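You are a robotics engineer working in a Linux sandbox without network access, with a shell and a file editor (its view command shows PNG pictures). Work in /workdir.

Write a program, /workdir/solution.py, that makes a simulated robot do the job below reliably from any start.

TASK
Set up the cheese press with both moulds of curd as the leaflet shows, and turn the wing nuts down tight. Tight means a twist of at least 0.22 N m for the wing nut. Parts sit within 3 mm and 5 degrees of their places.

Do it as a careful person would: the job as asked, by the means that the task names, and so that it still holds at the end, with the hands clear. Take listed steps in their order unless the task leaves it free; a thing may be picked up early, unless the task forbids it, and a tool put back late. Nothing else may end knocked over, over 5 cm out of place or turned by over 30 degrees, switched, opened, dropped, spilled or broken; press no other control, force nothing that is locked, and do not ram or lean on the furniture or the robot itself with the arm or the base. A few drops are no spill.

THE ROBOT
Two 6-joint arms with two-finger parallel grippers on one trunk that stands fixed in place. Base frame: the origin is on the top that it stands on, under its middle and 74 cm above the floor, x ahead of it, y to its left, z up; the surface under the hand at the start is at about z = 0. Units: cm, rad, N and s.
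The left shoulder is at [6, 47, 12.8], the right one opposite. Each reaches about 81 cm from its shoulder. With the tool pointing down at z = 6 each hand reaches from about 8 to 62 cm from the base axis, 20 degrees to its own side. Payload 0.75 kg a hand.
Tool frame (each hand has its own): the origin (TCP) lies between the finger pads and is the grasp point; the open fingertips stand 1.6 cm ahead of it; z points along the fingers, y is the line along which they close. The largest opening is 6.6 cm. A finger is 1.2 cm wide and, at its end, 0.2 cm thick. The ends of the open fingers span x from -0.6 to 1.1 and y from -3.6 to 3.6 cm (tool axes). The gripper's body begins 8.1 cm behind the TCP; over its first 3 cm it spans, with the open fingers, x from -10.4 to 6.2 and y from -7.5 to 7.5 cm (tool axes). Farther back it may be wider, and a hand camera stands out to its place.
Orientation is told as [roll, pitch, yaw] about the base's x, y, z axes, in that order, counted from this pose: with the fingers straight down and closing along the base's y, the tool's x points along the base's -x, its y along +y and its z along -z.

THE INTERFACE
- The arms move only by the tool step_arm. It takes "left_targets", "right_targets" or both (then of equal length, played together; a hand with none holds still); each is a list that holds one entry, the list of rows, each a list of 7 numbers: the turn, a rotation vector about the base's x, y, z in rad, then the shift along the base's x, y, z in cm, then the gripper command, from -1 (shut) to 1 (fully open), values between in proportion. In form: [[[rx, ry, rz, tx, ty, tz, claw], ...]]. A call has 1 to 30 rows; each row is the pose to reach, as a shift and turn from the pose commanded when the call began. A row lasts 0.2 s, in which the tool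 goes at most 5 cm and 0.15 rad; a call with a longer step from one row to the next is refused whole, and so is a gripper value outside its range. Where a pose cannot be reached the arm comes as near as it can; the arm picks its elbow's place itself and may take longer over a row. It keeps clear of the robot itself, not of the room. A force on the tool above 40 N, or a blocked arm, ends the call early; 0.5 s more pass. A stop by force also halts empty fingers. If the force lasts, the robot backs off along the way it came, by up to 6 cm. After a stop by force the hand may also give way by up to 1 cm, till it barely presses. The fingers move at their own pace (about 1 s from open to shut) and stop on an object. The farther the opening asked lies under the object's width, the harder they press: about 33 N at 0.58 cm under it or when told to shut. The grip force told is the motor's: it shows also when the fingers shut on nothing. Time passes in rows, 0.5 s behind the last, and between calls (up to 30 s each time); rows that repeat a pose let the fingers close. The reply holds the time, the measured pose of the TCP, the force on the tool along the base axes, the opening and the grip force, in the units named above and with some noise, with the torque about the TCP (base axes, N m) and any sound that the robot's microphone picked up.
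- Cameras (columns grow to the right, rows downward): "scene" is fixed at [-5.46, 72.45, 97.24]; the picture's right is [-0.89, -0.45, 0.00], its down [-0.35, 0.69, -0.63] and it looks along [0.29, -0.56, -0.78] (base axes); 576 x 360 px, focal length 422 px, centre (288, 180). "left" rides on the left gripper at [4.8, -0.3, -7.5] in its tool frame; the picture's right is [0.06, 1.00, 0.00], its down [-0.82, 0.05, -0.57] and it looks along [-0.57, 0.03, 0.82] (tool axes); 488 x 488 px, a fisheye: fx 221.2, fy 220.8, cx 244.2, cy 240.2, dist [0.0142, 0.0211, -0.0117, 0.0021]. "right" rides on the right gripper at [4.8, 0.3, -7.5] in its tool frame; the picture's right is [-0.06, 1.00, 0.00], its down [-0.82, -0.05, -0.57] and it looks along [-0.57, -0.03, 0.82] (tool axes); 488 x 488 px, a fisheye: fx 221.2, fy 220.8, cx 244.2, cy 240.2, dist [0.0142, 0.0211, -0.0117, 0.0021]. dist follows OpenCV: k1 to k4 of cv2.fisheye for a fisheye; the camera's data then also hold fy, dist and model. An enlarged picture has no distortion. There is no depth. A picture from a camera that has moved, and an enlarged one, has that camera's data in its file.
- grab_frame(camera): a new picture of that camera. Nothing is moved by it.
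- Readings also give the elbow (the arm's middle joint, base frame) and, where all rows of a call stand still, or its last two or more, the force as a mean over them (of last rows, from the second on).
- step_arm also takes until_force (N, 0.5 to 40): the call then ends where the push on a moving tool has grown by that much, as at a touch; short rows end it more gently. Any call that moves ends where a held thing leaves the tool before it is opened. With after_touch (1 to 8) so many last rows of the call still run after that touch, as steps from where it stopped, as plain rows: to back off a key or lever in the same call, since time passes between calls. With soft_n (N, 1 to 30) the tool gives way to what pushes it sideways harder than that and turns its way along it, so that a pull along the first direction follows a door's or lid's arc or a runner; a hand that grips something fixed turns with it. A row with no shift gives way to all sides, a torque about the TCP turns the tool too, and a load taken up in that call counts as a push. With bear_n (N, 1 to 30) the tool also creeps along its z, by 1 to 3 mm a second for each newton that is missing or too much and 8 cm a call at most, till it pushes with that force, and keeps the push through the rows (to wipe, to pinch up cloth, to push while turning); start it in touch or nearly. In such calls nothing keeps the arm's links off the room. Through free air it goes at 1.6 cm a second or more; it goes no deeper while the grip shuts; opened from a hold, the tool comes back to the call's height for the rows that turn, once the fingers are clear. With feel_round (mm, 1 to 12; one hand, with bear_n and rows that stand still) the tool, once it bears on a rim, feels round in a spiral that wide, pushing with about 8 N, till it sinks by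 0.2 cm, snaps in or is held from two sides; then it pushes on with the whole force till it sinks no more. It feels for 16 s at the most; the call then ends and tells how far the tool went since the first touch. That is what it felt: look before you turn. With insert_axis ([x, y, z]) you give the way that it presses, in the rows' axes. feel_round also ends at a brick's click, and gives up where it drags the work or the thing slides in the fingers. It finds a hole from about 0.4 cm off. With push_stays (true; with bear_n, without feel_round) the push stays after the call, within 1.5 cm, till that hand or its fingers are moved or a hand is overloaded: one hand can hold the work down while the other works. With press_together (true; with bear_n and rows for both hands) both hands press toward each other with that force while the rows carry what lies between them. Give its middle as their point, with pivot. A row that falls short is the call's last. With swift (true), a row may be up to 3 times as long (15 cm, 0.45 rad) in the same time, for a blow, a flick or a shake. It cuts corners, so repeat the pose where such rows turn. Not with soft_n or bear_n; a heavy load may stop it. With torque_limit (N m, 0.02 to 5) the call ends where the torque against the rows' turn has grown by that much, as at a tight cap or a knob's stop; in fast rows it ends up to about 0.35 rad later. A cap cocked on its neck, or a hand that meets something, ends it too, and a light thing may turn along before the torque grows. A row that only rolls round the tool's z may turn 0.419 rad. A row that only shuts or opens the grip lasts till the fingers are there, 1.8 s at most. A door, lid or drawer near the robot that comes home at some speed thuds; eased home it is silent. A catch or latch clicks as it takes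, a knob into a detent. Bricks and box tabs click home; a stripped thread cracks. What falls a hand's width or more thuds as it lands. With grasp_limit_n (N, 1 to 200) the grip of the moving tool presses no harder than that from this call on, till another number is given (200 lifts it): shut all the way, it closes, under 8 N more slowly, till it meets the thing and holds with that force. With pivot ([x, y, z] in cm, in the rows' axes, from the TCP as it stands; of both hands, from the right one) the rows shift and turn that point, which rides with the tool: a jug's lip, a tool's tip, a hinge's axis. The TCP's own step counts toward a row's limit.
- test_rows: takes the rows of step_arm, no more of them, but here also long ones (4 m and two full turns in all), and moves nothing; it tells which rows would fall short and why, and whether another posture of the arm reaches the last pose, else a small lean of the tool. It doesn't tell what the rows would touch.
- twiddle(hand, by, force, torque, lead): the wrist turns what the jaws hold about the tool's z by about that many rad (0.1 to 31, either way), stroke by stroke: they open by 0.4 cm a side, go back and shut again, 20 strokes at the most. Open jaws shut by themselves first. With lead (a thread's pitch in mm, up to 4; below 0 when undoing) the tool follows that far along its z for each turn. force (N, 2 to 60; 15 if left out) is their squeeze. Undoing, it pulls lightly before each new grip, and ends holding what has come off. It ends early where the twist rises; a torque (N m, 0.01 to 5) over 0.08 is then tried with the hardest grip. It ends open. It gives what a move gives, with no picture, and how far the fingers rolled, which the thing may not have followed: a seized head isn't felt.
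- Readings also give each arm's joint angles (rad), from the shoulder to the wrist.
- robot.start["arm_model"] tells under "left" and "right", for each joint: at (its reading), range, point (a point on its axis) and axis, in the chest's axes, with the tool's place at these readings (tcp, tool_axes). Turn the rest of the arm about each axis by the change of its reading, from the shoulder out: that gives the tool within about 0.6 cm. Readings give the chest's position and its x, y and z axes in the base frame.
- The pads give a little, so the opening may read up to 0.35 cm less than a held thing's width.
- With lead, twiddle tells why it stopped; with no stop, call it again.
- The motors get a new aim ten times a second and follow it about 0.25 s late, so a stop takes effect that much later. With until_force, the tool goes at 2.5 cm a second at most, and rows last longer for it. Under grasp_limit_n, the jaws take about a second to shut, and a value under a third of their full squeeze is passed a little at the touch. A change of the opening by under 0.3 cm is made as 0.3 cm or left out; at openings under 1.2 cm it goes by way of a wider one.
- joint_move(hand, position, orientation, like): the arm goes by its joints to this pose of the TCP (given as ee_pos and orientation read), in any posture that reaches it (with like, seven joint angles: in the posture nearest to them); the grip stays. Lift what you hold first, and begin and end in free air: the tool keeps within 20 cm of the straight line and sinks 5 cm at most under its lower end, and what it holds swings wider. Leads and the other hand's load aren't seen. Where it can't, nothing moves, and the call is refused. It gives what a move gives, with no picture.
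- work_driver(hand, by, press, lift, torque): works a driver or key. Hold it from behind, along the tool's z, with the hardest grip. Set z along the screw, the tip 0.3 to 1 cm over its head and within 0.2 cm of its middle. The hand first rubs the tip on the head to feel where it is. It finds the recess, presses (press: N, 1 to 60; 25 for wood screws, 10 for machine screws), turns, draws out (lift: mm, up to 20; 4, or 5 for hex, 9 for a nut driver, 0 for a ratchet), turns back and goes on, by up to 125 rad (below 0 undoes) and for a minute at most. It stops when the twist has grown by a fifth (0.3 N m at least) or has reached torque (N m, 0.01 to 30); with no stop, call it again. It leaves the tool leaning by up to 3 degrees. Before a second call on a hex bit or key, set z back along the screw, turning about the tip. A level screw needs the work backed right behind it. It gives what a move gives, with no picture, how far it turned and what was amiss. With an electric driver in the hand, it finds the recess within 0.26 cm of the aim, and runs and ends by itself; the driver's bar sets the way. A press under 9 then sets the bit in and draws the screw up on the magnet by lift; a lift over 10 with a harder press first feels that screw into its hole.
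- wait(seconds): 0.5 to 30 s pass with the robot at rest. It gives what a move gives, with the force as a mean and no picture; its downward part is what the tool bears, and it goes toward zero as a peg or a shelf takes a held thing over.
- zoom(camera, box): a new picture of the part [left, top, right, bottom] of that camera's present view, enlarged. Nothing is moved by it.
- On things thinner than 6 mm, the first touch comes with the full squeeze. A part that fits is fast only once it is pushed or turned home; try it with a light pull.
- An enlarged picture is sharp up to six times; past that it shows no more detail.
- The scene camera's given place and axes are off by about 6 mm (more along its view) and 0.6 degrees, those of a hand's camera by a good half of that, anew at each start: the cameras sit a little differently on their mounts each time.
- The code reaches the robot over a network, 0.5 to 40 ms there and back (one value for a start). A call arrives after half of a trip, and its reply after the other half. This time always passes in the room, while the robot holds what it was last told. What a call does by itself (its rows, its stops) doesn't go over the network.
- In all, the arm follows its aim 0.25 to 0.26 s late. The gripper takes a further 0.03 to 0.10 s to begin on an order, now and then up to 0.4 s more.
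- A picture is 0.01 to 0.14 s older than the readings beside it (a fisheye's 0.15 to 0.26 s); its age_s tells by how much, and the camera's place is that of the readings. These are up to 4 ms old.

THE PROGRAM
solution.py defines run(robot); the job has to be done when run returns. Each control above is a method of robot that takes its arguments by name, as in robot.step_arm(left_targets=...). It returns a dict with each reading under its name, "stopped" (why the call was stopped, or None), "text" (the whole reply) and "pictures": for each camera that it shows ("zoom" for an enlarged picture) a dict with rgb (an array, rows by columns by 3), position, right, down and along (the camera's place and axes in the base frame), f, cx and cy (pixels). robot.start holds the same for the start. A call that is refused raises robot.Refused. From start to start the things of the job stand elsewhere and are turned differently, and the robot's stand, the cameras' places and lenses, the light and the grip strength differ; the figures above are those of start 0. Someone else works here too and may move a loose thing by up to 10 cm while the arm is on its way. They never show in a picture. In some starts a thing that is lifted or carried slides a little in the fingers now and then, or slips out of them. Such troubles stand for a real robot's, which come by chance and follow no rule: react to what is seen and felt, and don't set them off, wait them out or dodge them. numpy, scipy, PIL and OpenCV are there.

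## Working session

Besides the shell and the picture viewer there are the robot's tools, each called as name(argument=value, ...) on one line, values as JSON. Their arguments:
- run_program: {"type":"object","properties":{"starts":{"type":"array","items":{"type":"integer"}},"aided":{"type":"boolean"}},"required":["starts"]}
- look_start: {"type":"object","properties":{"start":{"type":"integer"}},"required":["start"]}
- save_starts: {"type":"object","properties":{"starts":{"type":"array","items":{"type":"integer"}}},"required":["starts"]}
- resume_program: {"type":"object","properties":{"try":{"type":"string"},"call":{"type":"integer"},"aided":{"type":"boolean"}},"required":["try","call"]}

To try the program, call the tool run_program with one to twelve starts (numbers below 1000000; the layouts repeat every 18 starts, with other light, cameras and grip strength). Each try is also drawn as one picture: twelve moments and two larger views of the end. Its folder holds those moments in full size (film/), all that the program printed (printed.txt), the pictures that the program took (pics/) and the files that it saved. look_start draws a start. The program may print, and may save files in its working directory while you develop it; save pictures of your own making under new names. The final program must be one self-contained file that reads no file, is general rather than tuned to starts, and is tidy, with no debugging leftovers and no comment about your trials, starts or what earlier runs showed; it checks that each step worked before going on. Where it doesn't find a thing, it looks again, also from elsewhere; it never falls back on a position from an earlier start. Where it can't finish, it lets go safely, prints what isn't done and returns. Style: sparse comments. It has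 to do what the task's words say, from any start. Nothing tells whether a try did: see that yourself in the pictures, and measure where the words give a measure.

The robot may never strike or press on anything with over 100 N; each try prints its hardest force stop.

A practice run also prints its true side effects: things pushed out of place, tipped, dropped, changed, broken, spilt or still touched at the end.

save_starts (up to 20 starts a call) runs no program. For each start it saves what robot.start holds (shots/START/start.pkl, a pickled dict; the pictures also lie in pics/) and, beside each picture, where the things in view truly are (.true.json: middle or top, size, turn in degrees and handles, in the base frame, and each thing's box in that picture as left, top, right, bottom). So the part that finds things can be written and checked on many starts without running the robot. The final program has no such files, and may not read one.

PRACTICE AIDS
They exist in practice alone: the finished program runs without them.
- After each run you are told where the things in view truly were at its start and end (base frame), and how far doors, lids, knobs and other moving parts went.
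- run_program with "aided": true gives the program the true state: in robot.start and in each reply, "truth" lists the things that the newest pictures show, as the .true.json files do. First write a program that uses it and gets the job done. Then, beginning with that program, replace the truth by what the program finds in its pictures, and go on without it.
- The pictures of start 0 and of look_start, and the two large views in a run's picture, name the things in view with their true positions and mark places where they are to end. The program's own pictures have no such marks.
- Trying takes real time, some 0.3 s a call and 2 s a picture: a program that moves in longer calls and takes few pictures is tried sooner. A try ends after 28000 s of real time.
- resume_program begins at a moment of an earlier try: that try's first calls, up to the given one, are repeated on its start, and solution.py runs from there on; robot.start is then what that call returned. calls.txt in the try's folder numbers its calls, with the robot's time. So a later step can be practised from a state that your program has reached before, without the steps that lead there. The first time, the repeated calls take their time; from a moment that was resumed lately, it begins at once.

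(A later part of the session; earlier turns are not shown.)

```bash
cd /workdir && cat src/g_bench.py
```

```text
# ---------------------------------------------------------------- the bench

class Part:
    def __init__(self, shape):
        self.shape, self.pose = shape, None
        self.found = self.seated = False


class Bench:
    """Knows what stands where, and moves the hands about among it."""
    VIEWS = ((15, 24), (32, 24), (28, 44), (42, 16), (10, 6), (36, 0), (10, 32), (44, 38), (22, 56), (22, 34))
    GLOVE = Shape("hand", [circle(1, 0, 4)], HAND + fingers(6.6))

    def __init__(self, robot):
        self.rig = Rig(robot)
        self.arms, self.active, self.card, self.grey = self.rig.arms, [], None, {}
        self.parts = [Part(s) for s in (PAN, BAR, FOLLOWER, FOLLOWER, MOULD, MOULD, SPRING, SPRING, COLLAR, COLLAR, NUT, NUT)]
        self.stand = Shape("stand", [circle(1, 0, 4)], [drum(6, 0, 12, (-1, 0)), drum(4, 12, 45, (-3, 0))] + [
            drum(r, 0, z, arm.chain.shoulder[:2]) for arm in self.arms for r, z in ((10, 1.5), (6.5, 18))])

    def things(self, *without):
        known = [(np.eye(4), self.stand), (self.rig.press if self.rig.guess.any() else None, PRESS), (self.card, CARD)]
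        known += [(part.pose, part.shape) for part in self.parts if part not in without]
        return [(pose, shape) for pose, shape in known if pose is not None and shape not in without]

    def known(self, *without):
        return self.things(*without, *(part for part in self.parts if not part.found))

    def others(self, *without):
        """What may hide a thing from the camera."""
        held = [(arm.pose @ arm.hold, arm.load.shape) for arm in self.arms if arm.load not in (None, *without)]
        return [(pose, shape.solids) for pose, shape in self.known(*without) + held]

    def travel(self, arm, goal, *without):
        for other in self.arms:
            if other is not arm and other in self.active:
                self.park(other)
        if arm not in self.active or np.abs(arm.aimed - arm.q).max() > 0.07:
            arm.wake()
        self.active = [arm]
        self.go(arm, goal, *without)

    def go(self, arm, goal, *without):
        q = arm.solve(goal, margin=0.03)
        if q is None:
            raise Trouble("a pose is out of reach")
        space = Space(self.things(*without) + [(other.pose, self.GLOVE) for other in self.arms if other is not arm])
        for _ in range(2):
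            if not all(arm.follow(leg, 2.4 if arm.load else 3.6) for leg in route(arm, q, space)):
                raise Trouble(f"the {arm.side} hand was stopped on its way")
            if norm(gap(goal, arm.pose) * (10, 10, 10, 1, 1, 1)) < 2:
                return
            arm.wake()
        raise Trouble(f"the {arm.side} hand did not get there")

    def park(self, arm):
        self.go(arm, hand_pose(arm.chain.shoulder * (1, 1, 0) + (16, 3 * arm.sign, 28), 0))
        self.active = [other for other in self.active if other is not arm]

    def view(self, arm, point, height, yaw=0.0, lean=0.0):
        """A picture from above a point, or from as near to that as the arm gets; or None."""
        place = np.r_[point[:2], height] + (4 - height * np.tan(lean)) * np.array([np.cos(yaw), np.sin(yaw), 0])
        outward = (place - arm.chain.shoulder) * (1, 1, 0)
        space = Space(self.things())
        for pull in range(0, 30, 2):
            T = hand_pose(place + pull * outward / norm(outward) * np.sign(25 - norm(outward)), yaw, lean)
            if arm.solve(T, margin=0.12) is not None and space.room(T, 6.6).min() > 2.5:
                with contextlib.suppress(Trouble):
                    self.travel(arm, T)
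                    if arm.claw < 1:
                        arm.grip(6.6)
                    return arm.look()
                break
        return None

    def calibrate(self, arm):
        """Learn the arm's errors, and the press's place, from several sides."""
        rig, sign = self.rig, arm.sign
        self.view(arm, (20, sign * 4), 28)
        picture = arm.look(apply(arm.pose, UP / 2), 10)
        picture.blockers = []
        pose, cov, share, _ = fit(picture, finger_outline(arm.width), picture.tool,
                                  camera_spread(picture, picture.tool, 0.6, 0.5), (24, 18) + WIDE)
        say("fingers", share, gap(pose, picture.tool)[3:])  #D
        if share > 0.5:
            rig.note(picture, None, pose, cov)
        for x, y, yaw in ((20, 4, 0), (28, 4, 0), (24, 12, 1.4), (12, 4, 0), (36, 8, 0.5), (22, -8, 1.2), (24, 22, 0)):
            picture = self.view(arm, (x, sign * y), 28, -sign * yaw)
            sighting = picture and find_press(picture)
            if sighting:
                break
        else:
            raise Trouble("the press was not found")
        pose, cov = sighting
        if not rig.guess.any():
            rig.assume(pose)
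        rig.note(picture, PRESS, pose @ flat(0, 0, 0, np.pi * (pose[:3, 0] @ rig.press[:3, 0] < 0)), cov)
        sightings = 0
        for y, z, yaw, lean in ((10, 24, 1.2, 0), (4, 22, 2.4, 0), (2, 22, 0.1, 0), (4, 21, 0.7, -0.3), (16, 21, 1.5, 0),
                                (-6, 22, 1.3, 0.45), (6, 25, 1.9, 0), (0, 25, 0.5, 0.2), (8, 24, 0, 0)):
            picture = self.view(arm, rig.press[:2, 3] + (0, sign * y), z, -sign * yaw, lean)
            if picture is None:
                continue
            spread = camera_spread(picture, rig.press, 1.5, 1)
            pose, cov, share, n = fit(picture, PRESS, rig.press, spread, WIDE)
            if share < 0.78:
                pose = home_in(picture, PRESS, rig.press, spread + spread_of(2.5, 0.5))
                pose, cov, share, n = fit(picture, PRESS, pose, spread, WIDE)
            say("sight", share, n, gap(pose, rig.press)[3:])  #D
            if share > 0.72 and n > 100:
                rig.note(picture, PRESS, pose, cov)
                sightings += 1
            if sightings == 6:
                return
        if sightings < 3:
            raise Trouble(f"the {arm.side} hand's camera could not be matched to the press")

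    def find_leaflet(self):
        for arm, y in itertools.product(self.arms, (26, 44, 8)):
            with contextlib.suppress(Trouble):
                self.travel(arm, hand_pose((20, arm.sign * y, 28), 0, 0.85))
                self.card = find_card(arm.look())
            if self.card is not None:
                return

    def plausible(self, picture, part, pose, shown):
        shape, others, grey = part.shape, self.others(part), self.grey[picture.arm]
        return (in_view(picture, shape, pose, others) > shown and coloured_like(picture, shape, pose, grey, others)
                and (shape is not NUT or pose[2, 3] > 2.3 or on_bare_table(picture, shape, pose, grey, others)))

    def confirm(self, picture, part, guess, reach, shown=0.3):
        """Find a standing part near a guess; small parts have to show in an enlarged picture too."""
        shape, others = part.shape, self.others(part)
        needed = {NUT: 0.58, PAN: 0.62, BAR: 0.78}.get(shape, 0.7)
        pose, worth = spot(picture, shape, guess, reach, others)
        taken = Space(self.known(part)).points
        if worth < needed - 0.18 or norm(taken - pose[:3, 3], axis=1).min() < 1.2 or not self.plausible(picture, part, pose, shown):
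            return False
        rough = worth  #D
        if shape.radius < 4:
            picture = picture.arm.look(apply(pose, shape.middle), 2 * shape.radius + 3)
            pose, worth = spot(picture, shape, pose, 0.4, others)
        say("confirm", shape.name, apply(pose, shape.middle), np.degrees(yaw_of(pose)), rough, worth, truly(self, part, pose))  #D
        if shown < 0.5: snap("confirm", picture, (shape, pose, others))  #D
        if worth > needed:
            part.pose, part.found = flat(*pose[:2, 3], np.clip(pose[2, 3], -0.15, 0.15), yaw_of(pose)), True
        return worth > needed

    def patch(self, picture, part, middle):
        return Patch(picture, part.shape, middle, self.grey[picture.arm], self.known(part))

    def examine(self, arm, part, guess, anew):
        """Make out in a close picture how a fallen part lies."""
        shape, others, middle = part.shape, self.others(part), apply(guess, part.shape.middle)
        picture = arm.look(middle, 2 * shape.radius + 4) if shape.radius < 4 else arm.look()
        patch, guesses, reach = self.patch(picture, part, middle), [guess], 0.6 + 0.1 * shape.radius
        if anew:
            place = np.r_[middle[:2], max(0, lowest(guess, shape.solids))]
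            guesses += [pose for pose, _ in likely_poses(picture, patch, place, reach, others)[:4]]
        P = Space(self.known(part)).points
        near = norm(P[:, :2] - middle[:2], axis=1).min() < shape.radius
        ways = (False,) if lowest(guess, shape.solids) > 1 else (True, False) if near else (True,)
        found = [(*size_up(picture, patch, pose, reach, others, level), 0.08 * (not level)) for pose in guesses for level in ways]
        pose, worth, doubt = max(found, key=lambda entry: entry[1] - entry[2])
        say("sized", shape.name, apply(pose, shape.middle), np.degrees(yaw_of(pose)), np.degrees(tilt_of(pose)), worth, doubt, patch.overlap(pose), truly(self, part, pose))  #D
        snap("sized", picture, (shape, pose, others))  #D
        sunk = min(solid.outside(apply(inv(pose), P)).min() for solid in shape.solids) < -0.7
        if worth - doubt > 0.6 and not sunk and self.plausible(picture, part, pose, 0.3):
            part.pose, part.found = pose, True

    def recheck(self, picture, part):
        """See from close by that a part is still there, else look round for it."""
        self.grey.setdefault(picture.arm, Chart(picture, 0, self.others()).grey)
        part.found = False
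        if standing(part.pose):
            self.confirm(picture, part, part.pose, 1.2)
        else:
            self.examine(picture.arm, part, part.pose, False)
        self.review(picture)

    def review(self, picture):
        """Look in a fresh picture for the parts that are missing."""
        for shape in dict.fromkeys(part.shape for part in self.parts if self.missing(part)):
            chart = Chart(picture, shape.height / 2, self.others())
            self.grey[picture.arm] = chart.grey
            for guess in seeds(chart, shape):
                wanted = [part for part in self.parts if part.shape is shape and self.missing(part)]
                taken = any(part.found and part.pose is not None and part.shape is shape
                            and norm(part.pose[:2, 3] - guess[:2, 3]) < shape.radius + 1 for part in self.parts)
                if wanted and not taken and picture.scale(guess[:3, 3]) > 4.4:
                    part = min(wanted, key=lambda p: 99 if p.pose is None else norm(p.pose[:2, 3] - guess[:2, 3]))
                    self.confirm(picture, part, guess, min(5, 1 + 0.8 * shape.radius), 0.7)

    def rummage(self, picture, part, point):
        """Look for a part that may have fallen over or onto something: round a point, and wherever its colour shows."""
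        shape, others, tries = part.shape, self.others(part), []
        P = Space(self.known(part, self.stand, CARD)).points
        leads = [guess[:3, 3] for guess in seeds(Chart(picture, min(shape.radius, shape.height / 2), others), shape)]
        for cell in grid(range(-9, 10, 3), range(-9, 10, 3)) + point[:2]:
            heights = np.r_[0, P[norm(P[:, :2] - cell, axis=1) < 1.2, 2]]
            leads += [np.r_[cell, z] for z in {heights[heights < top].max().round(1) for top in (8.5, 11.5)}]
        for lead in leads:
            patch = self.patch(picture, part, lead + shape.middle)
            if patch.signs[24:72, 24:72].mean() > 0.04:
                tries += [(pose, score - 0.1 * (lead[2] > 1)) for pose, score in likely_poses(picture, patch, lead, 1.5, others)[:3]
                          if self.plausible(picture, part, pose, 0.4)]
        done = []
        for pose, score in sorted(tries, key=lambda entry: -entry[1]):
            middle = apply(pose, shape.middle)
            if not part.found and len(done) < 4 and score > 0.9 and all(norm(middle - other) > 1.5 for other in done):
                say("lead", middle, np.degrees(tilt_of(pose)), score)  #D
                done.append(middle)
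                self.examine(picture.arm, part, pose, True)

    def missing(self, part):
        return not part.found and all(arm.load is not part for arm in self.arms)

    def seek(self, parts):
        """Look from place after place till these parts are found, first where one of them was last."""
        views = [(arm, np.array([x, arm.sign * y]), yaw) for yaw in (0, 1.3) for some in (self.VIEWS[:3], self.VIEWS[3:])
                 for arm in self.arms for x, y in some]
        for last in [part.pose for part in parts if not part.found and part.pose is not None][:1]:
            arms = sorted(self.arms, key=lambda arm: norm(last[:3, 3] - arm.chain.shoulder) - 8 * (arm in self.active))
            views.sort(key=lambda view: norm(view[1] - last[:2, 3]) + 5 * (view[0] is not arms[0]) + 10 * view[2])
            views[:0] = [(arms[0], last[:2, 3] + (x, 0), yaw) for x, yaw in ((0, 0.2), (-6, 1.0), (6, 2.2))]
        for arm, point, yaw in views:
            if all(part.found for part in parts):
                return
            picture = self.view(arm, point, 22 if yaw else 27, -arm.sign * yaw)
            if picture is not None:
                self.review(picture)
                for part in parts:
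                    if not part.found and (yaw or part.pose is not None):
                        self.rummage(picture, part, point)
        lost = [part.shape.name for part in parts if not part.found]
        if lost:
            raise Trouble("not found: " + ", ".join(lost))
```

```bash
cd /workdir && cat src/h_job.py; cat build.sh final.sh resume.sh dev/main_final.py dev/main.py dev/debug.py
```

```text
# ---------------------------------------------------------------- the job

TIGHT, ROLL_FRICTION, REGRIP_COST = 0.22, 0.07, 3.0
PROBES = [np.zeros(3)] * 3 + [0.17 * turn(UP * k * np.pi / 3)[:, 0] for k in (0, 2, 4, 1, 3, 5)]
# For a seated part: the least share of its outline that has to show, and the most that it may seem off in cm and degrees.
SEATED = {PAN: (0.45, 0.45, 5), MOULD: (0.42, 0.5, 6), FOLLOWER: (0.6, 0.7, 10), BAR: (0.55, 0.5, 4),
          SPRING: (0.45, 0.9, 10), COLLAR: (0.65, 0.6, 8)}


def nearest_turn(pose, period, like):
    """The pose turned about its axis, as far as its symmetry lets it, to be like another."""
    angle = yaw_of(inv(pose) @ like)
    return pose @ flat(0, 0, 0, angle - (wrap(angle, period) if period else 0))


class Job(Bench):
    def __init__(self, robot):
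        super().__init__(robot)
        self.shunned = []

    def place_of(self, seat):
        return (np.eye(4) if seat.base is None else self.rig.press if seat.base is PRESS else seat.base.pose) @ seat.place

    def choose(self, part, seat):
        """A way to take the part, and where to bring it: to its seat, or to a place where it is taken anew."""
        shape, target, shunned = part.shape, self.place_of(seat), self.shunned
        space = Space(self.things(part))
        plans = takings(self.arms, space, shape, part.pose, shunned)
        fallen = tilt_of(part.pose) > 0.5
        best, stop = cheapest([] if fallen else plans, space, shape, seat, target, shunned), seat
        places = list(space.free_places(shape)) if plans and best.cost > plans[0].cost + REGRIP_COST + 1 else []
        for first, second in itertools.product(self.arms, self.arms):
            own = [p for p in plans if p.arm is first]
            if not own or not within_reach(second, target):
                continue
            for rank, place in enumerate(handy(places, {first, second}, part.pose[:3, 3], target[:3, 3])[:40]):
                limit = best.cost - REGRIP_COST
                if limit < own[0].cost + 0.3 * rank:
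                    break
                onward = cheapest(takings([second], space, shape, place, shunned, (0, 15, -15)),
                                  space, shape, seat, target, shunned, limit - own[0].cost)
                if onward.arm is not None:
                    there = cheapest(own, space, shape, Seat(None, place), place, shunned, limit - onward.cost)
                    if there.arm is not None:
                        best, stop = there._replace(cost=there.cost + onward.cost + REGRIP_COST), Seat(None, place)
        return self.turn_round(part, plans, space, places) if fallen and best.cost > 22 + 10 * (shape is BAR) else (best, stop)

    def turn_round(self, part, plans, space, places):
        """A way to lay a fallen part down anew, turned so that it can be set upright from there."""
        shape, best, stop = part.shape, Plan(np.inf), None
        tilt = min(shape.rests[1:], key=lambda rest: abs(rest - tilt_of(part.pose)), default=0)
        for arm in {p.arm for p in plans}:
            own, spots = [p for p in plans if p.arm is arm], handy(places, [arm], part.pose[:3, 3])
            for place, swing in itertools.product(spots[:24:3], (0, 0.8, -0.8, 1.6, -1.6)):
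                x, y, _ = arm.chain.shoulder - place[:3, 3]
                seat = Seat(None, shifted(laid(shape, tilt, np.arctan2(x, -y) + swing), place[:3, 3]))
                there = cheapest(own, space, shape, seat, seat.place, self.shunned, best.cost)
                if there.arm and any(tilt_of(p.take) < rad(135) for p in takings([arm], space, shape, seat.place, [])):
                    best, stop = there, seat
        return best, stop

    def approach(self, part, seat):
        """Bring an open hand over the part and see it from close by."""
        shape = part.shape
        chosen, stop = self.choose(part, seat)
        if chosen.arm is None:
            part.found = False
            raise Trouble(f"no hand can bring the {shape.name} to its place")
        arm, width, known = chosen.arm, chosen.grip.width + chosen.grip.spare, chosen.take @ chosen.hold
        say("plan", shape.name, arm.side, chosen.cost, chosen.grip.width, "lean", 180 - np.degrees(tilt_of(chosen.hold)), 180 - np.degrees(tilt_of(chosen.take)), f"relay {stop.place[:2, 3]}" * (stop is not seat), chosen.take[:3, 3])  #D
        try:
            self.travel(arm, shifted(chosen.take, UP * (depth_round(shape, known, chosen.take, width) + LOOK - 1)))
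        except Trouble:
            self.shunned.append((arm, chosen.take))
            raise
        if abs(arm.width - width) > 0.25:
            arm.grip(width)
        self.recheck(arm.look(), part)
        seen = min((nearest_turn(pose, shape.period, known) for pose in readings(shape, part.pose)),
                   key=lambda pose: norm(gap(pose, known)[:3]))
        if not part.found or norm(gap(seen, known) * (4, 4, 4, 1, 1, 1)) > 1.8:
            raise Trouble(f"the {shape.name} is not where it was")
        take = off_table(seen @ inv(chosen.hold), width, skimmed(shape, seen))
        return chosen._replace(take=take, hold=inv(take) @ seen), stop

    def lift_clear(self, arm):
        space, load = Space(self.things()), arm.load and (arm.load.shape, arm.hold)
        for _ in range(6):
            arm.rise(2.2)
            if arm.stopped or space.room(arm.pose, arm.width, load).min() > 0.9:
                return

    def take(self, part, chosen):
        arm, grip = chosen.arm, chosen.grip
        depth = depth_round(part.shape, part.pose, chosen.take, arm.width)
        arm.move(shifted(chosen.take, UP * (depth + 1.5)), speed=1.5)
        for z in np.linspace(depth + 0.6, 1.2, int(depth / 1.2) + 1):
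            arm.move(shifted(chosen.take, UP * z), speed=0.6)
        arm.poise(chosen.take, 0.45)
        arm.settle(chosen.take, 0.08, tries=3)
        for _ in range(3):
            if arm.height_over(chosen.take) > 0.08:
                arm.sink(arm.height_over(chosen.take))
        miss = gap(arm.pose, chosen.take)[3:]
        say("take", miss)  #D
        if norm(miss[:2]) > 0.45 or miss[2] > 0.4:
            self.shunned.append((arm, chosen.take))
            arm.relax()
            arm.rise(depth + 2)
            raise Trouble(f"the fingers did not get round the {part.shape.name}")
        hold = inv(arm.pose) @ chosen.take @ chosen.hold
        hold[1, 3] = chosen.hold[1, 3]
        arm.grip(0, grip.force)
        arm.load, arm.grasp, arm.hold, part.pose = part, grip, hold, None
        self.lift_clear(arm)
        self.feel_load(arm)

    def feel_load(self, arm):
        """See how the part lies in the fingers now."""
        shape = arm.load.shape
        if not arm.holds():
            raise Trouble(f"the {shape.name} slipped out of the fingers")
        guess = arm.pose @ arm.hold
        picture = arm.look_at(shape, guess)
        axes = np.kron(np.eye(2), picture.tool[:3, :3])
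        spin = 0.01 if not shape.period else 8 if shape is NUT and arm.grasp is not BY_WINGS else 2
        slant = 12 if shape is NUT and tilt_of(arm.hold) < 2.6 else 1
        pivot = jacobian(lambda d: gap(nudged(picture.tool, axes @ d) @ arm.hold, guess), 6)[1]
        spread = pivot @ spread_of((slant, max(3, slant / 2), max(spin, slant)), (0.25, 0.08, 0.25)) @ pivot.T
        pose, _, share, n = fit(picture, shape, guess, spread, WIDE)
        worth = merit(picture, shape, pose, share, ())
        if worth < 0.7:
            start = home_in(picture, shape, guess, 6 * spread, np.array((6, 4, 3, 2)) * picture.focal[0] / 221)
            other, _, share, n = fit(picture, shape, start, 3 * spread, WIDE)
            pose, worth = max((pose, worth), (other, merit(picture, shape, other, share, ())), key=lambda f: f[1])
        say("hold", shape.name, arm.width, worth, n, np.degrees(gap(inv(picture.tool) @ pose, arm.hold)[:3]), gap(inv(picture.tool) @ pose, arm.hold)[3:])  #D
        snap("hold", picture, (shape, pose))  #D
        if worth < 0.45 or abs(arm.width - arm.grasp.width) > 0.5:
            raise Trouble(f"the {shape.name} does not lie well in the fingers")
        arm.hold = inv(picture.tool) @ pose

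    def sight_seat(self, arm, seat, closely=None):
        """The seat's pose as this hand's camera sees it from here."""
        if seat.base is None:
            return seat.place
        shape, pose = (PRESS, self.rig.press) if seat.base is PRESS else (seat.base.shape, seat.base.pose)
        others, picture = self.others(seat.base), arm.look()
        spread = camera_spread(picture, pose, 0.5, 0.25) + (0 if shape is PRESS else spread_of(0.5, 0.1))
        pose, cov, share, n = fit(picture, shape, pose, spread, WIDE[3:], others)
        say("seat", shape.name, share, n, (pose @ seat.place - self.place_of(seat))[:3, 3])  #D
        snap("seat", picture, (shape, pose, others))  #D
        if share < 0.45:
            raise Trouble(f"the {shape.name} was not seen clearly")
        if closely:
            picture = arm.look(apply(pose @ seat.place, UP * seat.entry), closely)
            closer, _, share, n = fit(picture, shape, pose, 2 * cov + spread_of(0.1, 0.04), WIDE[3:], others)
            say(" close", share, n, (closer @ seat.place - pose @ seat.place)[:3, 3])  #D
            snap("close", picture, (shape, closer, others))  #D
            pose = closer if share > 0.5 else pose
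        return pose @ seat.place

    def vantage(self, arm, hover):
        """A pose near hover from which a large load hides little of the press."""
        lens, space, shape = self.rig.lenses[arm.side], Space(self.things()), arm.load.shape

        def seen(T):
            q, over_rods = arm.solve(T), arm.solve(shifted(T, UP * max(0, ROD_TIP + 4 - T[2, 3])), margin=0.02)
            if q is None or over_rods is None or space.room(T, arm.width, (shape, arm.hold)).min() < 1.5:
                return -1
            lens.pose = arm.camera(q)
            return len(lens.outline(PRESS, self.rig.press, [(T @ arm.hold, shape.solids), *self.others(PRESS)]))

        aside = [shifted(hover, self.rig.press[:3, 1] * y + UP * z) for z in (0, 3) for y in (5, -5)]
        return max([hover] + aside, key=seen)

    def line_up(self, arm, goal, seat):
        """Hold the part just over the mouth of its seat."""
        shape, entry = arm.load.shape, shifted(goal, UP * seat.entry)
        arm.move(arm.over(entry, 1.8), speed=1.5)
        arm.poise(entry, 0.75)
        if seat.base is not None:
            arm.settle(entry, 0.045, arm.hold[:3, 3], 0.05 / shape.radius if shape.radius > 4 else 0.03)
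        arm.strain = np.zeros(6)

    def lower(self, arm, goal, seat):
        """Bring the part down till it rests; True if that is in its seat. Below the neck it is left to be guided."""
        self.line_up(arm, goal, seat)
        arm.sink(arm.height_over(goal) - max(0, seat.entry - 0.25))
        say("entry", seat.entry, np.degrees(gap(arm.pose, goal)[:3]), apply(arm.pose, arm.hold[:3, 3]) - apply(goal, arm.hold[:3, 3]), arm.force)  #D
        behind, near = 0.0, min(0.6, seat.entry / 2) or 0.6
        while (height := arm.height_over(goal)) > (-0.3 if seat.entry < 1 else 0.1) and not arm.stopped:
            at_mouth = height > seat.entry - 0.5
            if behind > (0.22 if height < near or at_mouth and arm.force[2] > 8 else 0.8):
                break
            drop = 0.3 if at_mouth else np.clip(height / 2, 0.25, 0.55)
            steered = 0 < seat.neck < height
            arm.move(shifted(goal, UP * (height - drop)) if steered else shifted(arm.pose, -UP * drop), speed=0.3)
            behind = max(0.0, behind + drop + arm.height_over(goal) - height)
            say("  down", behind, apply(arm.pose, arm.hold[:3, 3]) - apply(goal, arm.hold[:3, 3]), arm.force, arm.stopped or "")  #D
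        return arm.height_over(goal) < near or seat.base is None

    def start_thread(self, arm, goal, seat):
        """Set the nut on the rod and turn it; True if a pull then shows that the thread holds it."""
        foot = arm.hold[:3, 3]  #D
        self.line_up(arm, goal, seat)
        for _ in range(7):
            arm.sink(0.35)
            say("  sink", apply(arm.pose, foot) - apply(goal, foot), arm.force, arm.strain * 1e3, nuts(self))  #D
            if arm.strain[1] > 0.011 or arm.height_over(goal) < 0:
                break
        arm.roll(2.8 - arm.wound, torque_limit=0.15)
        say("first", arm.q[5], apply(arm.pose, foot) - apply(goal, foot), arm.force, arm.torque, arm.stopped or "", nuts(self))  #D
        arm.relax()
        height = arm.height_over(goal)
        arm.sink(-0.5)
        arm.sink(-0.4)
        say("pull", arm.height_over(goal) - height, arm.force, arm.width, nuts(self))  #D
        return arm.holds() and arm.height_over(goal) < height + 0.3

    def give(self, arm, seat):
        """Carry the part to its seat and put it in, still holding it."""
        shape = arm.load.shape
        for probe in PROBES:
            planned = arm.hold
            T = giving(arm, Space(self.things()), shape, arm.grasp, planned, seat, self.place_of(seat), self.shunned)[1]
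            if T is None:
                break
            hover = arm.over(T, seat.entry + LOOK)
            large = shape.radius > 4
            self.travel(arm, self.vantage(arm, hover) if large and seat.base is PRESS else hover)
            self.feel_load(arm)
            if norm(gap(arm.hold, planned) * (8, 8, 8, 1, 1, 1)) > 0.6:
                continue
            hold = as_set(shape, arm.hold, seat)
            place = self.sight_seat(arm, seat, None if large else 2 * shape.radius + 3)
            goal = shifted(nearest_turn(place, None if screwed(shape, seat) else shape.period, T @ hold) @ inv(hold), probe)
            if large:
                arm.move(arm.over(goal, seat.entry + LOOK), speed=2)
            done = (self.start_thread if screwed(shape, seat) else self.lower)(arm, goal, seat)
            arm.relax()
            if done and arm.holds():
                return
            say("blocked", arm.height_over(goal))  #D
            arm.rise(seat.entry + 2.5 - arm.height_over(goal))
            self.feel_load(arm)
        raise Trouble(f"the {shape.name} did not go into its place")

    def let_go(self, arm, seat):
        part, width = arm.load, arm.grasp.width + RELEASE
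        part.pose, arm.load = arm.pose @ arm.hold, None
        arm.grip(width)
        if abs(arm.pose[2, 1]) > 0.3:
            arm.move(arm.pose @ frame(-3.5 * UP), speed=1)
        arm.rise(max(seat.entry + 1, depth_round(part.shape, part.pose, arm.pose, width) + 2))
        if seat.base is None:
            part.found = tilt_of(part.pose) < 0.15
            part.pose = flat(*part.pose[:2, 3], 0, yaw_of(part.pose))

    def tighten(self, arm):
        """Creep on with the hardest grip till that is about to slip; gives the greatest twist that was reached."""
        arm.grip(0, 200)
        width, twists = arm.width, [0.0]
        for _ in range(18):
            arm.roll(0.03)
            twists.append(arm.torque[2])
            steady = np.convolve(twists, (0.5, 0.5), "valid")
            say("  creep", "%.3f %.3f" % (arm.q[5], (arm.aimed - arm.q)[5]), arm.width, arm.torque[2], nuts(self))  #D
            if steady[-1] > 0.36 or steady[-1] < steady.max() - 0.04 > 0.2 or arm.width < width - 0.07:
                break
        arm.aim([ROLL_JOINT * (arm.q - arm.aimed)] * 2)
        return steady.max() - ROLL_FRICTION

    def find_wings(self, arm, place):
        """Set the open hand anew round the wings of the nut on a rod."""
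        arm.grip(6.6)
        picture, hold = arm.look_at(NUT, place), hold_of(NUT, BY_WINGS, 0)
        pose, worth = max((spot(picture, NUT, shifted(place, UP * z), 0.6) for z in (0.1, 0.5, 0.9)), key=lambda found: found[1])
        say("wings", worth, pose[:3, 3], np.degrees(wrap(yaw_of(arm.pose @ hold) - yaw_of(pose), np.pi)))  #D
        if worth < 0.5:
            raise Trouble("the wing nut is not on its rod")
        arm.move(flat(*pose[:3, 3], yaw_of(arm.pose @ hold)) @ inv(hold), speed=0.6)
        arm.roll(wrap(arm.wound + yaw_of(arm.pose @ hold) - yaw_of(pose), np.pi) - arm.wound)

    def run_down(self, arm, place):
        """Turn the nut on, half a turn at a time, till it is tight."""
        turned = 0.0
        for _ in range(26):
            arm.grip(6.6)
            if arm.wound > 0.4:
                arm.roll(-np.pi)
            start = arm.wound
            arm.grip(0, 20)
            if abs(arm.width - BY_WINGS.width) > 0.15:
                self.find_wings(arm, place)
                continue
            free = arm.roll(2 - start, 0.14 if turned < 6.5 * np.pi else 0.055, torque_limit=0.12)
            turned += arm.wound - start
            say("stroke", turned / np.pi, arm.pose[:3, 3], arm.width, arm.torque[2], arm.force, nuts(self))  #D
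            if not free and arm.width > BY_WINGS.width - 0.15 and self.tighten(arm) > TIGHT:
                return
        raise Trouble("the wing nut did not get tight")

    def sits_right(self, part, seat):
        """Compare the part with its seat in fresh pictures; a shallow seat is looked at from two sides."""
        shape, place = part.shape, self.place_of(seat)
        if shape is NUT or norm(part.pose[:2, 3] - place[:2, 3]) > 2.5:
            return part.seated
        arm, shallow, misses = (self.active or self.arms)[0], seat.entry < 1, []
        least, length, angle = SEATED[shape]
        for yaw in [None] * (part.found and not shallow) + [-2.2 * arm.sign, 0, -1.1 * arm.sign]:
            if yaw is not None and not self.view(arm, place[:3, 3] - 11 * turn(UP * yaw)[:, 0], place[2, 3] + 13, yaw):
                continue
            with contextlib.suppress(Trouble):
                seen = nearest_turn(self.sight_seat(arm, seat) if shallow else place, shape.period, part.pose)
                picture, others = arm.look_at(shape, seen), self.others(part)
                spread = spread_of((3, 3, 2 if shape.period else 0.01), 0.3)
                pose, _, share, n = fit(picture, shape, seen, spread, WIDE[3:], others)
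                say("placed", shape.name, share, n, np.degrees(gap(pose, seen)[:3]), gap(pose, seen)[3:], truly(self, part, seen))  #D
                snap("placed", picture, (shape, pose, others))  #D
                misses += [gap(pose, seen)] * bool(share > least and n > 20)
            miss = np.mean(misses if shallow else misses[-1:], 0) if len(misses) > shallow else np.full(6, np.inf)
            if norm(miss[3:]) < length and norm(miss[:3]) < rad(angle):
                part.pose = shifted(nearest_turn(place, shape.period, part.pose), miss[3:] * (0.7, 0.7, 0))
                part.found = part.seated = True
                return True
        part.found = False
        return False

    def put_aside(self, arm):
        part, space = arm.load, Space(self.things())
        places = handy(space.free_places(part.shape), [arm], *[arm.pose[:3, 3]] * 4)[:30]
        for hold, place in itertools.product((arm.hold, hold_of(part.shape, arm.grasp, 0)), places):
            seat = Seat(None, place)
            T = giving(arm, space, part.shape, arm.grasp, hold, seat, place, self.shunned)[1]
            if T is not None:
                self.travel(arm, arm.over(T, LOOK))
                self.lower(arm, T, seat)
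                arm.relax()
                self.let_go(arm, seat)
                part.found = False
                return

    def recover(self):
        """Put down what a hand holds, or note where it was lost."""
        for arm in [arm for arm in self.arms if arm.load]:
            for _ in range(3):
                for step in (self.lift_clear, self.put_aside):
                    with contextlib.suppress(Trouble):
                        if arm.load and arm.holds():
                            step(arm)
            if arm.load and arm.holds():
                raise Trouble(f"there is no place to put the {arm.load.shape.name} down")
            if arm.load:
                arm.load.pose, arm.load.found, arm.load = flat(*apply(arm.pose, arm.hold[:3, 3])[:2]), False, None

    def bring(self, part, seat):
        chosen, stop = self.approach(part, seat)
        self.take(part, chosen)
        self.give(chosen.arm, stop)
        try:
            if screwed(part.shape, stop):
                part.found = False
                self.run_down(chosen.arm, self.place_of(stop))
                part.found = part.seated = True
        finally:
            self.let_go(chosen.arm, stop)

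    def install(self, part, seat):
        for _ in range(14):
            if self.sits_right(part, seat):
                keep(self)  #D
                return
            self.seek([part])
            try:
                self.bring(part, seat)
            except Trouble as trouble:
                say("trouble", trouble)  #D
                self.recover()
                keep(self)  #D
        raise Trouble(f"the {part.shape.name} could not be put in its place")

    def install_all(self, shape, seats):
        """Share the parts of one kind out among their seats so that they are easiest to bring there."""
        parts = [part for part in self.parts if part.shape is shape]
        self.seek(parts)
        costs = np.array([[min(99, self.choose(part, seat)[0].cost) for seat in seats] for part in parts])
        if np.trace(costs) > np.trace(costs[::-1]):
            parts, costs = parts[::-1], costs[::-1]
        for i in np.argsort(np.diag(costs)):
            self.install(parts[i], seats[i])
        return parts

    def work(self):
        for arm in self.arms:
            arm.wake()
            self.park(arm)
        for arm in self.arms[::-1]:
            self.calibrate(arm)
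        self.find_leaflet()
        self.seek(self.parts)
        keep(self)  #D
        pan, = self.install_all(PAN, [Seat(PRESS, flat(0, 0, 1.8), BASE_TOP - 1.8)])
        moulds = self.install_all(MOULD, [Seat(pan, flat(*at, 0.4), 0.4) for at in RINGS])
        self.install_all(FOLLOWER, [Seat(mould, flat(0, 0, 3), 2.2) for mould in moulds])
        for shape, places, z in ((BAR, [AXIS], 9.2), (SPRING, RODS, 11.2), (COLLAR, RODS, 14.3), (NUT, RODS, 15.3)):
            self.install_all(shape, [Seat(PRESS, flat(*at, z), ROD_TIP - z, SHOULDER - z) for at in places])

    def wind_up(self):
        """Let go, take the hands clear and tell what is left to do."""
        with contextlib.suppress(Trouble):
            self.recover()
        for arm in list(self.active):
            with contextlib.suppress(Trouble):
                if arm.load:
                    arm.move(shifted(arm.pose, -UP * lowest(arm.pose @ arm.hold, arm.load.shape.solids)), speed=0.4, until_force=8)
                    self.let_go(arm, Seat(None, None))
            with contextlib.suppress(Trouble):
                self.park(arm)
        undone = collections.Counter(part.shape.name for part in self.parts if not part.seated)
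        print("Not in place: " + ", ".join(f"{n} x {name}" for name, n in undone.items()) if undone
              else "The press is set up and both wing nuts are tight.")
#!/bin/bash
cd /workdir && cat src/*.py dev/debug.py ${1:-dev/main.py} > solution.py && python -c "exec(open('solution.py').read())" && wc -l solution.py
#!/bin/bash
cd /workdir && cat src/*.py dev/main_final.py | grep -v '#D$' > solution.py && python -c "exec(open('solution.py').read())" && wc -l solution.py && grep -n -E "\b(say|snap|keep|nuts|truly)\(" solution.py; python -m pyflakes solution.py 2>/dev/null; true
#!/bin/bash
cd /workdir && python dev/blob.py $1 $2 && cat dev/state.py ${3:-dev/main_resume.py} > tmp/m.py && ./build.sh tmp/m.py


def run(robot):
    job = Job(robot)
    try:
        job.work()
    except Trouble as trouble:
        print(f"Cannot go on: {trouble}.")
    finally:
        job.wind_up()


def run(robot):
    job = Job(_Recorder(robot))
    try:
        job.work()
    except Trouble as t:
        print("TROUBLE", t)
        say("TROUBLE", t)
    finally:
        try:
            job.wind_up()
        finally:
            _finish()


# ================================================================ development aids (not in the final program)
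import pickle as _pickle, time as _time
np.set_printoptions(precision=2, suppress=True, linewidth=220)
_LOG, _NOTES = [], []


class _Recorder:
    def __init__(self, robot):
        self._robot, self.start, self.Refused, self.n = robot, robot.start, robot.Refused, 0
        _LOG.append((0, "start", {}, _strip(robot.start)))

    def __getattr__(self, name):
        def call(**k):
            r = getattr(self._robot, name)(**k)
            self.n += 1
            _LOG.append((self.n, name, k, _strip(r)))
            return r
        return call


def _strip(r):
    r = dict(r)
    r["pictures"] = {c: {k: v for k, v in p.items() if k != "rgb"} for c, p in r.get("pictures", {}).items()}
    return r


def say(*a):
    _NOTES.append(f"[{len(_LOG) - 1}] " + " ".join(f"{v:.2f}" if isinstance(v, float) else str(v) for v in a))


def draw(p, items, scale=1):
    im = cv2.resize(np.clip(p.rgb, 0, 255).astype(np.uint8)[:, :, ::-1].copy(), None, fx=scale, fy=scale, interpolation=cv2.INTER_CUBIC)
    for (shape, pose, *o), col in zip(items, itertools.cycle([(0, 255, 0), (255, 0, 255), (0, 255, 255), (255, 255, 0)])):
        E = p.outline(shape, pose, *o)
        if len(E):
            for u in p.project(apply(pose, E[:, :3])):
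                cv2.circle(im, tuple((u * scale * 4 - 2).astype(int)), 4, col, -1, shift=2)
    return im


def _finish():
    _pickle.dump(_LOG, open("log.pkl", "wb"))
    open("notes.txt", "w").write("\n".join(_NOTES) + "\n")


_SNAPS = [0]


def snap(tag, p, *items):
    _SNAPS[0] += 1
    cv2.imwrite(f"s{len(_LOG) - 1:04d}_{tag}.jpg", draw(p, items))


_STATES = {}


def keep(job):
    rig, s = job.rig, _LOG[0][3]
    _STATES[len(_LOG) - 1] = _pickle.loads(_pickle.dumps(dict(
        start={k: v for k, v in s.items() if k not in ("truth", "taken", "text")}, state=rig.state, guess=rig.guess, cov=rig.cov, card=job.card,
        reply={k: v for k, v in rig.reply.items() if k.startswith(("left_", "right_"))},
        grey={a.side: g for a, g in job.grey.items()}, active=[a.side for a in job.active],
        aimed=[a.aimed for a in job.arms], arms=[(a.slack, a.claw, a.hold, None if a.load is None else job.parts.index(a.load)) for a in job.arms],
        parts=[(p.pose, p.found, p.seated) for p in job.parts])))
    _pickle.dump(_STATES, open("states.pkl", "wb"))


def restore(robot, blob):
    import base64
    d = _pickle.loads(base64.b64decode(blob))
    rec = _Recorder(robot)
    start = dict(d["start"])
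    start["pictures"] = {c: dict(p, rgb=np.zeros((488, 488, 3), np.uint8)) for c, p in start["pictures"].items()}
    rec.start = start
    _LOG[0] = (0, "start", {}, _strip(start))
    job = Job(rec)
    rig = job.rig
    rig.state, rig.guess, rig.cov, job.card, rig.reply = d["state"], d["guess"], d["cov"], d["card"], d["reply"]
    for a, (slack, claw, hold, load) in zip(job.arms, d["arms"]):
        a.errors, a.slack, a.claw, a.hold = rig.state[rig.share(a)[:-3]], slack, claw, hold
        a.load = None if load is None else job.parts[load]
        a.read()
        a.aimed = d['aimed'][job.arms.index(a)] if 'aimed' in d else a.q
        if a.side in d["grey"]: job.grey[a] = d["grey"][a.side]
    job.active = [a for a in job.arms if a.side in d["active"]]
    for p, v in zip(job.parts, d["parts"]):
        p.pose, p.found, p.seated = v
    return job


def nuts(job):
    return " ".join(f"{t['centre']} {t['yaw']:.0f} {t['tilt']:.0f}" for t in job.rig.reply.get("truth", []) if t["name"] == "wing nut" and t["centre"][2] > 5)


def truly(job, part, pose=None):
    pose = part.pose if pose is None else pose
    c = apply(pose, part.shape.middle)
    T = [t for e in _LOG[-3:] for t in e[3].get("truth", []) if part.shape.name in t["name"] and (part.shape is COLLAR) == ("collar" in t["name"])]
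    if not T:
        return ""
    t = min(T[::-1], key=lambda t: norm(t["centre"] - c))
    return f"true {t['centre']} y{t['yaw']:.0f} t{t['tilt']:.0f}"
```

```bash
cd /workdir && ls runs 2>/dev/null | tail -15; ls | head -40; cat dev/blob.py dev/main_resume.py dev/main_drop.py; cat dev/ed.py
```

```text
028_start155
029_start154
029_start155
030_start155
030_start156
030_start157
030_start158
030_start159
030_start160
030_start162
030_start163
030_start164
030_start165
030_start166
030_start167
build.sh
dev
final.sh
mont.py
ortho.py
pics
plot.py
resume.sh
runs
shots
solution.py
src
start0
tmp
import sys,pickle,base64
S=pickle.load(open(f'/workdir/runs/{sys.argv[1]}/states.pkl','rb'))
if len(sys.argv)<3: print(list(S))
else: open('/workdir/dev/state.py','w').write('\n_BLOB = '+repr(base64.b64encode(pickle.dumps(S[int(sys.argv[2])])))+'\n')


def run(robot):
    job = restore(robot, _BLOB)
    try:
        by = lambda s: [p for p in job.parts if p.shape is s]
        pan, = by(PAN)
        todo = [(MOULD, [Seat(pan, flat(*at, 0.4), 0.4) for at in RINGS]), (FOLLOWER, [Seat(m, flat(0, 0, 3), 2.2) for m in by(MOULD)])]
        todo += [(shape, [Seat(PRESS, flat(*at, z), ROD_TIP - z, SHOULDER - z) for at in places])
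                 for shape, places, z in ((BAR, [AXIS], 9.2), (SPRING, RODS, 11.2), (COLLAR, RODS, 14.3), (NUT, RODS, 15.3))]
        for shape, seats in todo:
            lost = [p for p in by(shape) if not p.seated and not p.found]
            if lost:
                free = [s for s in seats if not any(p.seated and norm(p.pose[:2, 3] - job.place_of(s)[:2, 3]) < 2 for p in by(shape))]
                job.install(lost[0], min(free, key=lambda s: norm(lost[0].pose[:2, 3] - job.place_of(s)[:2, 3])))
                break
    except Trouble as t:
        print("TROUBLE", t)
        say("TROUBLE", t)
    finally:
        try:
            job.wind_up()
        finally:
            _finish()


class DropJob(Job):
    """Practice only: opens the fingers somewhere on the way, to try the recovery."""
    def go(self, arm, goal, *without):
        part = arm.load
        if part is not None and id(part) not in self.tried:
            self.tried.add(id(part))
            if self.random.random() < self.CHANCE[part.shape]:
                q = arm.solve(goal, margin=0.03)
                space = Space(self.things(*without) + [(o.pose, self.GLOVE) for o in self.arms if o is not arm])
                legs = route(arm, q, space)
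                stop = self.random.integers(1, sum(map(len, legs)) + 1)
                for leg in legs:
                    if stop > 0:
                        arm.follow(leg[:stop], 2.4)
                    stop -= len(leg)
                say("DROP", part.shape.name, (arm.pose @ arm.hold)[:3, 3], apply(inv(self.rig.press) @ arm.pose, arm.hold[:3, 3]))
                arm.grip(min(6.6, arm.width + 1.0))
                arm.grip(0)
                raise Trouble("dropped")
        super().go(arm, goal, *without)


def run(robot):
    job = DropJob(_Recorder(robot))
    job.tried, job.random = set(), np.random.default_rng(int(robot.start["pictures"]["left"]["rgb"].sum()))
    job.CHANCE = {PAN: 0.4, MOULD: 0.3, FOLLOWER: 0.4, BAR: 0.5, SPRING: 0.6, COLLAR: 0.6, NUT: 0.7}
    try:
        job.work()
    except Trouble as t:
        print("TROUBLE", t)
        say("TROUBLE", t)
    finally:
        try:
            job.wind_up()
        finally:
            _finish()
def sub(f,a,b,n=1):
    f='/workdir/src/'+f
    s=open(f).read(); assert a in s,(f,a); open(f,'w').write(s.replace(a,b) if n==0 else s.replace(a,b,n))
def between(f,a,b,new):
    f='/workdir/src/'+f
    s=open(f).read(); i=s.index(a); j=s.index(b,i+1) if b else len(s); open(f,'w').write(s[:i]+new+s[j:])
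```

```bash
cd /workdir && for r in 030_start165 030_start156 030_start158 030_start162; do echo == $r; python dev/blob.py $r; awk '/plan whey pan/{p=1} /plan mould/{p=0} p' runs/$r/notes.txt | cut -c1-190 | head -40; done
```

```text
== 030_start165
[65, 160, 205, 244, 282, 315, 356, 391, 456, 549, 655]
[65] plan whey pan left 2.92 0.28 lean 0.00 0.00  [ 8.06 20.71  2.51]
[70] confirm whey pan [12.53 18.54  1.22] 56.38 0.83 0.83 true [12.7, 18.2, 1.2] y-124 t0
[73]   settle 0.82 [ 0.01 -0.   -0.   -0.06  0.09 -0.22] [ 4.76  0.    0.   -4.98  0.    4.66]
[74] take [ 0.06  0.16 -0.27]
[77] hold whey pan 0.23 0.81 132 [-0.27 -0.57 -0.45] [ 0.07  0.03 -0.02]
[83] hold whey pan 0.23 0.83 133 [0.4  0.72 0.01] [-0.   -0.02  0.06]
[84] seat press 1.00 39 [ 0.13 -0.04  0.11]
[87]   settle 15.55 [ 0.    0.   -0.   -0.02 -0.13 -0.27] [ 0.    0.    0.    2.49 -7.12 -2.12]
[88]   settle 3.50 [ 0.01 -0.    0.    0.06  0.07 -0.23] [ 0.    0.    0.   -3.55  0.    2.4 ]
[89]   settle 4.03 [ 0.01  0.    0.   -0.02 -0.05 -0.2 ] [ 0.    0.    0.    0.   -3.42  0.  ]
[90]   settle 4.06 [ 0.01  0.    0.   -0.02 -0.05 -0.2 ] [ 0.    0.    0.    1.9  -3.42  0.  ]
[91]   settle 5.68 [ 0.01  0.01  0.   -0.08  0.11 -0.21] [0.   0.   0.   2.37 3.95 0.  ]
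[92]   settle 3.23 [ 0.01  0.   -0.    0.04 -0.03 -0.18] [ 0.    0.    0.    0.   -3.08  0.  ]
[93]   settle 6.18 [ 0.01  0.   -0.    0.06  0.1  -0.14] [ 0.    0.    0.   -4.13  2.69  0.  ]
[94]   settle 6.66 [ 0.01  0.   -0.    0.06  0.1  -0.13] [ 0.    0.    0.   -4.14  2.96  0.  ]
[96] entry 0.58 [-0.09 -0.28  0.02] [-0.01  0.13  0.52] [-0.4  2.3  1.9]
[97]   down 0.11 [-0.02  0.15  0.33] [ 1.1 -2.6 10.5] 
[98]   down 0.41 [-0.02  0.14  0.34] [ 1.  -1.1 14. ] 
[99] blocked 0.29
[101] hold whey pan 0.23 0.80 135 [ 0.05 -1.83 -0.05] [-0.05  0.   -0.05]
[104] hold whey pan 0.23 0.80 135 [-0.07 -0.01 -0.12] [ 0.   -0.    0.02]
[105] seat press 1.00 42 [ 0.15 -0.02  0.12]
[108]   settle 27.21 [ 0.02  0.   -0.   -0.27  0.18 -0.92] [ 0.    0.    0.    9.34  4.26 -6.82]
[109]   settle 24.55 [ 0.01 -0.01 -0.    0.09 -0.08 -0.54] [ 0.    0.    0.   -3.17 -8.34 -3.37]
[110]   settle 12.18 [ 0.02 -0.    0.01 -0.09  0.23 -0.57] [0.   0.   0.   0.   4.87 5.64]
[111]   settle 6.10 [ 0.02 -0.    0.01 -0.1   0.14 -0.54] [0.   0.   0.   2.43 0.   6.4 ]
[112]   settle 9.46 [ 0.01 -0.01 -0.   -0.04 -0.03 -0.5 ] [ 0.    0.    0.    0.   -3.75 -5.3 ]
[113]   settle 3.21 [ 0.02 -0.01 -0.   -0.02  0.09 -0.51] [ 0.   0.   0.   0.   0.  -3.9]
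[114]   settle 3.27 [ 0.02 -0.01 -0.   -0.03  0.08 -0.51] [ 0.    0.    0.    0.    0.   -4.53]
[115]   settle 14.57 [ 0.02 -0.01  0.   -0.05  0.24 -0.49] [0.   0.   0.   0.   6.34 1.98]
[117] entry 0.58 [ 0.1   0.76 -0.17] [-0.01  0.12  0.26] [-0.8  2.1  4.4]
[118]   down 0.29 [-0.01  0.11  0.25] [-1.3 -1.9 11.4] 
[119] blocked 0.32
[122] hold whey pan 0.23 0.82 137 [ 0.11 -2.38  0.06] [-0.05 -0.   -0.04]
[125] hold whey pan 0.23 0.83 138 [-0.04  0.08 -0.07] [0.   0.01 0.03]
[126] seat press 1.00 49 [ 0.12 -0.03  0.12]
[129]   settle 2.71 [ 0.02 -0.   -0.    0.02  0.18 -0.7 ] [ 0.    0.    0.   -2.84  0.    0.  ]
[130]   settle 1.05 [ 0.01  0.   -0.   -0.07  0.1  -0.62] [0.   0.   0.   1.97 0.   0.  ]
[131] entry 0.58 [-0.29 -0.28  0.3 ] [0.12 0.04 0.59] [-0.9  1.6  1.6]
[132]   down 0.03 [0.08 0.08 0.32] [ 0.4 -0.8  9.4] 
== 030_start156
[73, 111, 155, 195, 224, 261, 301, 342, 384, 413, 479, 568, 595, 704]
[73] plan whey pan left 3.09 0.28 lean 0.00 0.00  [14.36 22.8   2.51]
[76] confirm whey pan [18.75 20.67  1.28] 58.16 0.85 0.85 true [18.3, 20.4, 1.2] y-122 t0
[79]   settle 2.99 [ 0.01  0.01  0.   -0.14  0.05 -0.36] [ 0.    0.    0.    8.    0.   -2.05]
[80]   settle 1.47 [ 0.01  0.01 -0.   -0.05  0.02 -0.33] [ 0.    0.    0.    3.04 -3.65 -2.56]
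[81] take [-0.08  0.02 -0.02]
[84] hold whey pan 0.22 0.86 128 [-1.13 -0.79 -0.44] [ 0.03  0.02 -0.2 ]
[89] hold whey pan 0.22 0.74 128 [0.54 0.46 0.09] [ 0.01 -0.03  0.05]
[90] seat press 1.00 38 [ 0.1  -0.08  0.16]
[93]   settle 14.96 [ 0.    0.    0.    0.04 -0.1  -0.38] [ 0.    0.    0.    0.   -7.68  0.  ]
[94]   settle 1.20 [ 0.01  0.   -0.   -0.03  0.03 -0.25] [0. 0. 0. 0. 0. 0.]
[95] entry 0.58 [-0.39 -0.39 -0.15] [-0.01 -0.03  0.57] [-0.1  0.1  3.6]
[96]   down 0.04 [-0.   -0.01  0.31] [ 0.7 -0.4  7.8] 
[97]   down 0.34 [-0.   -0.01  0.32] [ 0.8 -0.2 13.8] 
[105] seat press 1.00 77 [0.11 0.08 0.05]
[106] placed whey pan 1.00 39 [ 0.35  0.32 -0.42] [ 0.02 -0.23  0.15] true [30.1, -0.2, 3.4] y-90 t2
[110] seat press 0.90 91 [ 0.1  -0.01  0.05]
[111] placed whey pan 0.66 198 [-0.62 -5.11  0.16] [ 0.11 -0.18  0.11] true [30.1, -0.2, 3.4] y-90 t2
== 030_start158
[63, 106, 154, 200, 235, 277, 336, 378, 417, 456, 518, 634, 755]
[63] plan whey pan left 2.80 0.28 lean 0.00 0.00  [ 2.22 21.11  2.51]
[68] confirm whey pan [ 7.13 21.77  1.34] 90.56 0.76 0.76 true [7.1, 21.9, 1.2] y-89 t0
[71]   settle 5.61 [ 0.02 -0.    0.   -0.14  0.18 -0.24] [6.19 0.   0.   0.   4.29 7.04]
[72]   settle 5.77 [ 0.02 -0.   -0.   -0.15  0.14 -0.2 ] [6.42 0.   0.   0.   3.31 2.68]
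[73]   settle 1.95 [ 0.01  0.   -0.   -0.04 -0.03 -0.19] [ 0.    0.    0.    2.38 -4.49 -4.45]
[74] take [-0.1   0.22 -0.17]
[77] hold whey pan 0.22 0.78 143 [-0.56 -0.38 -0.16] [0.11 0.02 0.02]
[82] hold whey pan 0.22 0.72 129 [ 0.01  0.74 -0.27] [-0.01 -0.01  0.05]
[83] seat press 1.00 36 [ 0.09 -0.05  0.15]
[86]   settle 14.01 [ 0.02  0.01 -0.   -0.17  0.34 -1.06] [0.   0.   0.   2.47 6.72 0.  ]
[87]   settle 23.98 [ 0.01  0.   -0.    0.01 -0.05 -0.81] [ 0.    0.    0.    0.   -9.84  0.  ]
[88]   settle 5.25 [ 0.02  0.   -0.   -0.05  0.26 -0.83] [0.   0.   0.   0.   4.33 0.  ]
[89]   settle 1.82 [ 0.02  0.   -0.   -0.06  0.2  -0.73] [0.   0.   0.   0.   2.62 0.  ]
[90] entry 0.58 [-0.28  0.26 -0.23] [-0.01 -0.03  0.56] [-1.3  0.   0.8]
[91]   down 0.07 [-0.03  0.01  0.32] [-0.5  0.2  3.9] 
[92]   down 0.22 [-0.02  0.04  0.17] [ 0.  -1.1 10. ] 
[100] seat press 0.99 73 [0.11 0.04 0.06]
[101] placed whey pan 1.00 32 [ 0.72 -0.48 -0.96] [-0.03 -0.    0.1 ] true [25.0, 4.9, 3.4] y-91 t2
[105] seat press 0.89 102 [ 0.    0.04 -0.02]
[106] placed whey pan 0.60 202 [-0.25 -4.83  0.23] [ 0.1  -0.08  0.11] true [25.0, 4.9, 3.4] y-91 t2
== 030_start162
[64, 103, 144, 183, 215, 250, 293, 332, 396, 425, 460, 583, 706]
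[64] plan whey pan left 3.02 0.28 lean 0.00 0.00  [ 4.33 18.79  2.51]
[69] confirm whey pan [ 8.73 17.05  1.35] 60.86 0.79 0.79 true [8.5, 16.8, 1.2] y-119 t0
[72]   settle 2.35 [ 0.01 -0.    0.    0.1   0.01 -0.26] [-3.35  0.    0.    0.   -3.31  0.  ]
[73]   settle 0.56 [ 0.01 -0.    0.   -0.01  0.02 -0.2 ] [0. 0. 0. 0. 0. 0.]
[74] take [ 0.01  0.08 -0.11]
[77] hold whey pan 0.22 0.76 127 [-0.88 -0.02 -0.44] [-0.13  0.07 -0.02]
[82] hold whey pan 0.22 0.81 127 [ 0.28  0.43 -0.02] [-0.   -0.01  0.05]
[83] seat press 1.00 31 [0.06 0.01 0.07]
[86]   settle 0.67 [ 0.02  0.01 -0.   -0.06  0.15 -0.93] [ 0.    0.    0.    0.    0.   -2.95]
[87] entry 0.58 [-0.19 -0.11 -0.1 ] [0.01 0.05 0.29] [ 0.5 -0.7 -0.6]
[88]   down 0.05 [-0.02  0.03  0.03] [ 1.4 -3.3  4.5] 
[89]   down 0.25 [-0.02  0.01 -0.01] [ 0.8 -1.3  8.2] 
[97] seat press 0.99 79 [0.13 0.03 0.1 ]
[98] placed whey pan 0.77 90 [-1.8  -0.47  0.01] [-0.09  0.12  0.07] true [25.0, 0.1, 3.0] y-90 t0
[102] seat press 0.94 102 [ 0.08 -0.01  0.05]
[103] placed whey pan 0.94 190 [ 0.09 -0.59 -0.39] [-0.07  0.12  0.12] true [25.0, 0.1, 3.0] y-90 t0
```

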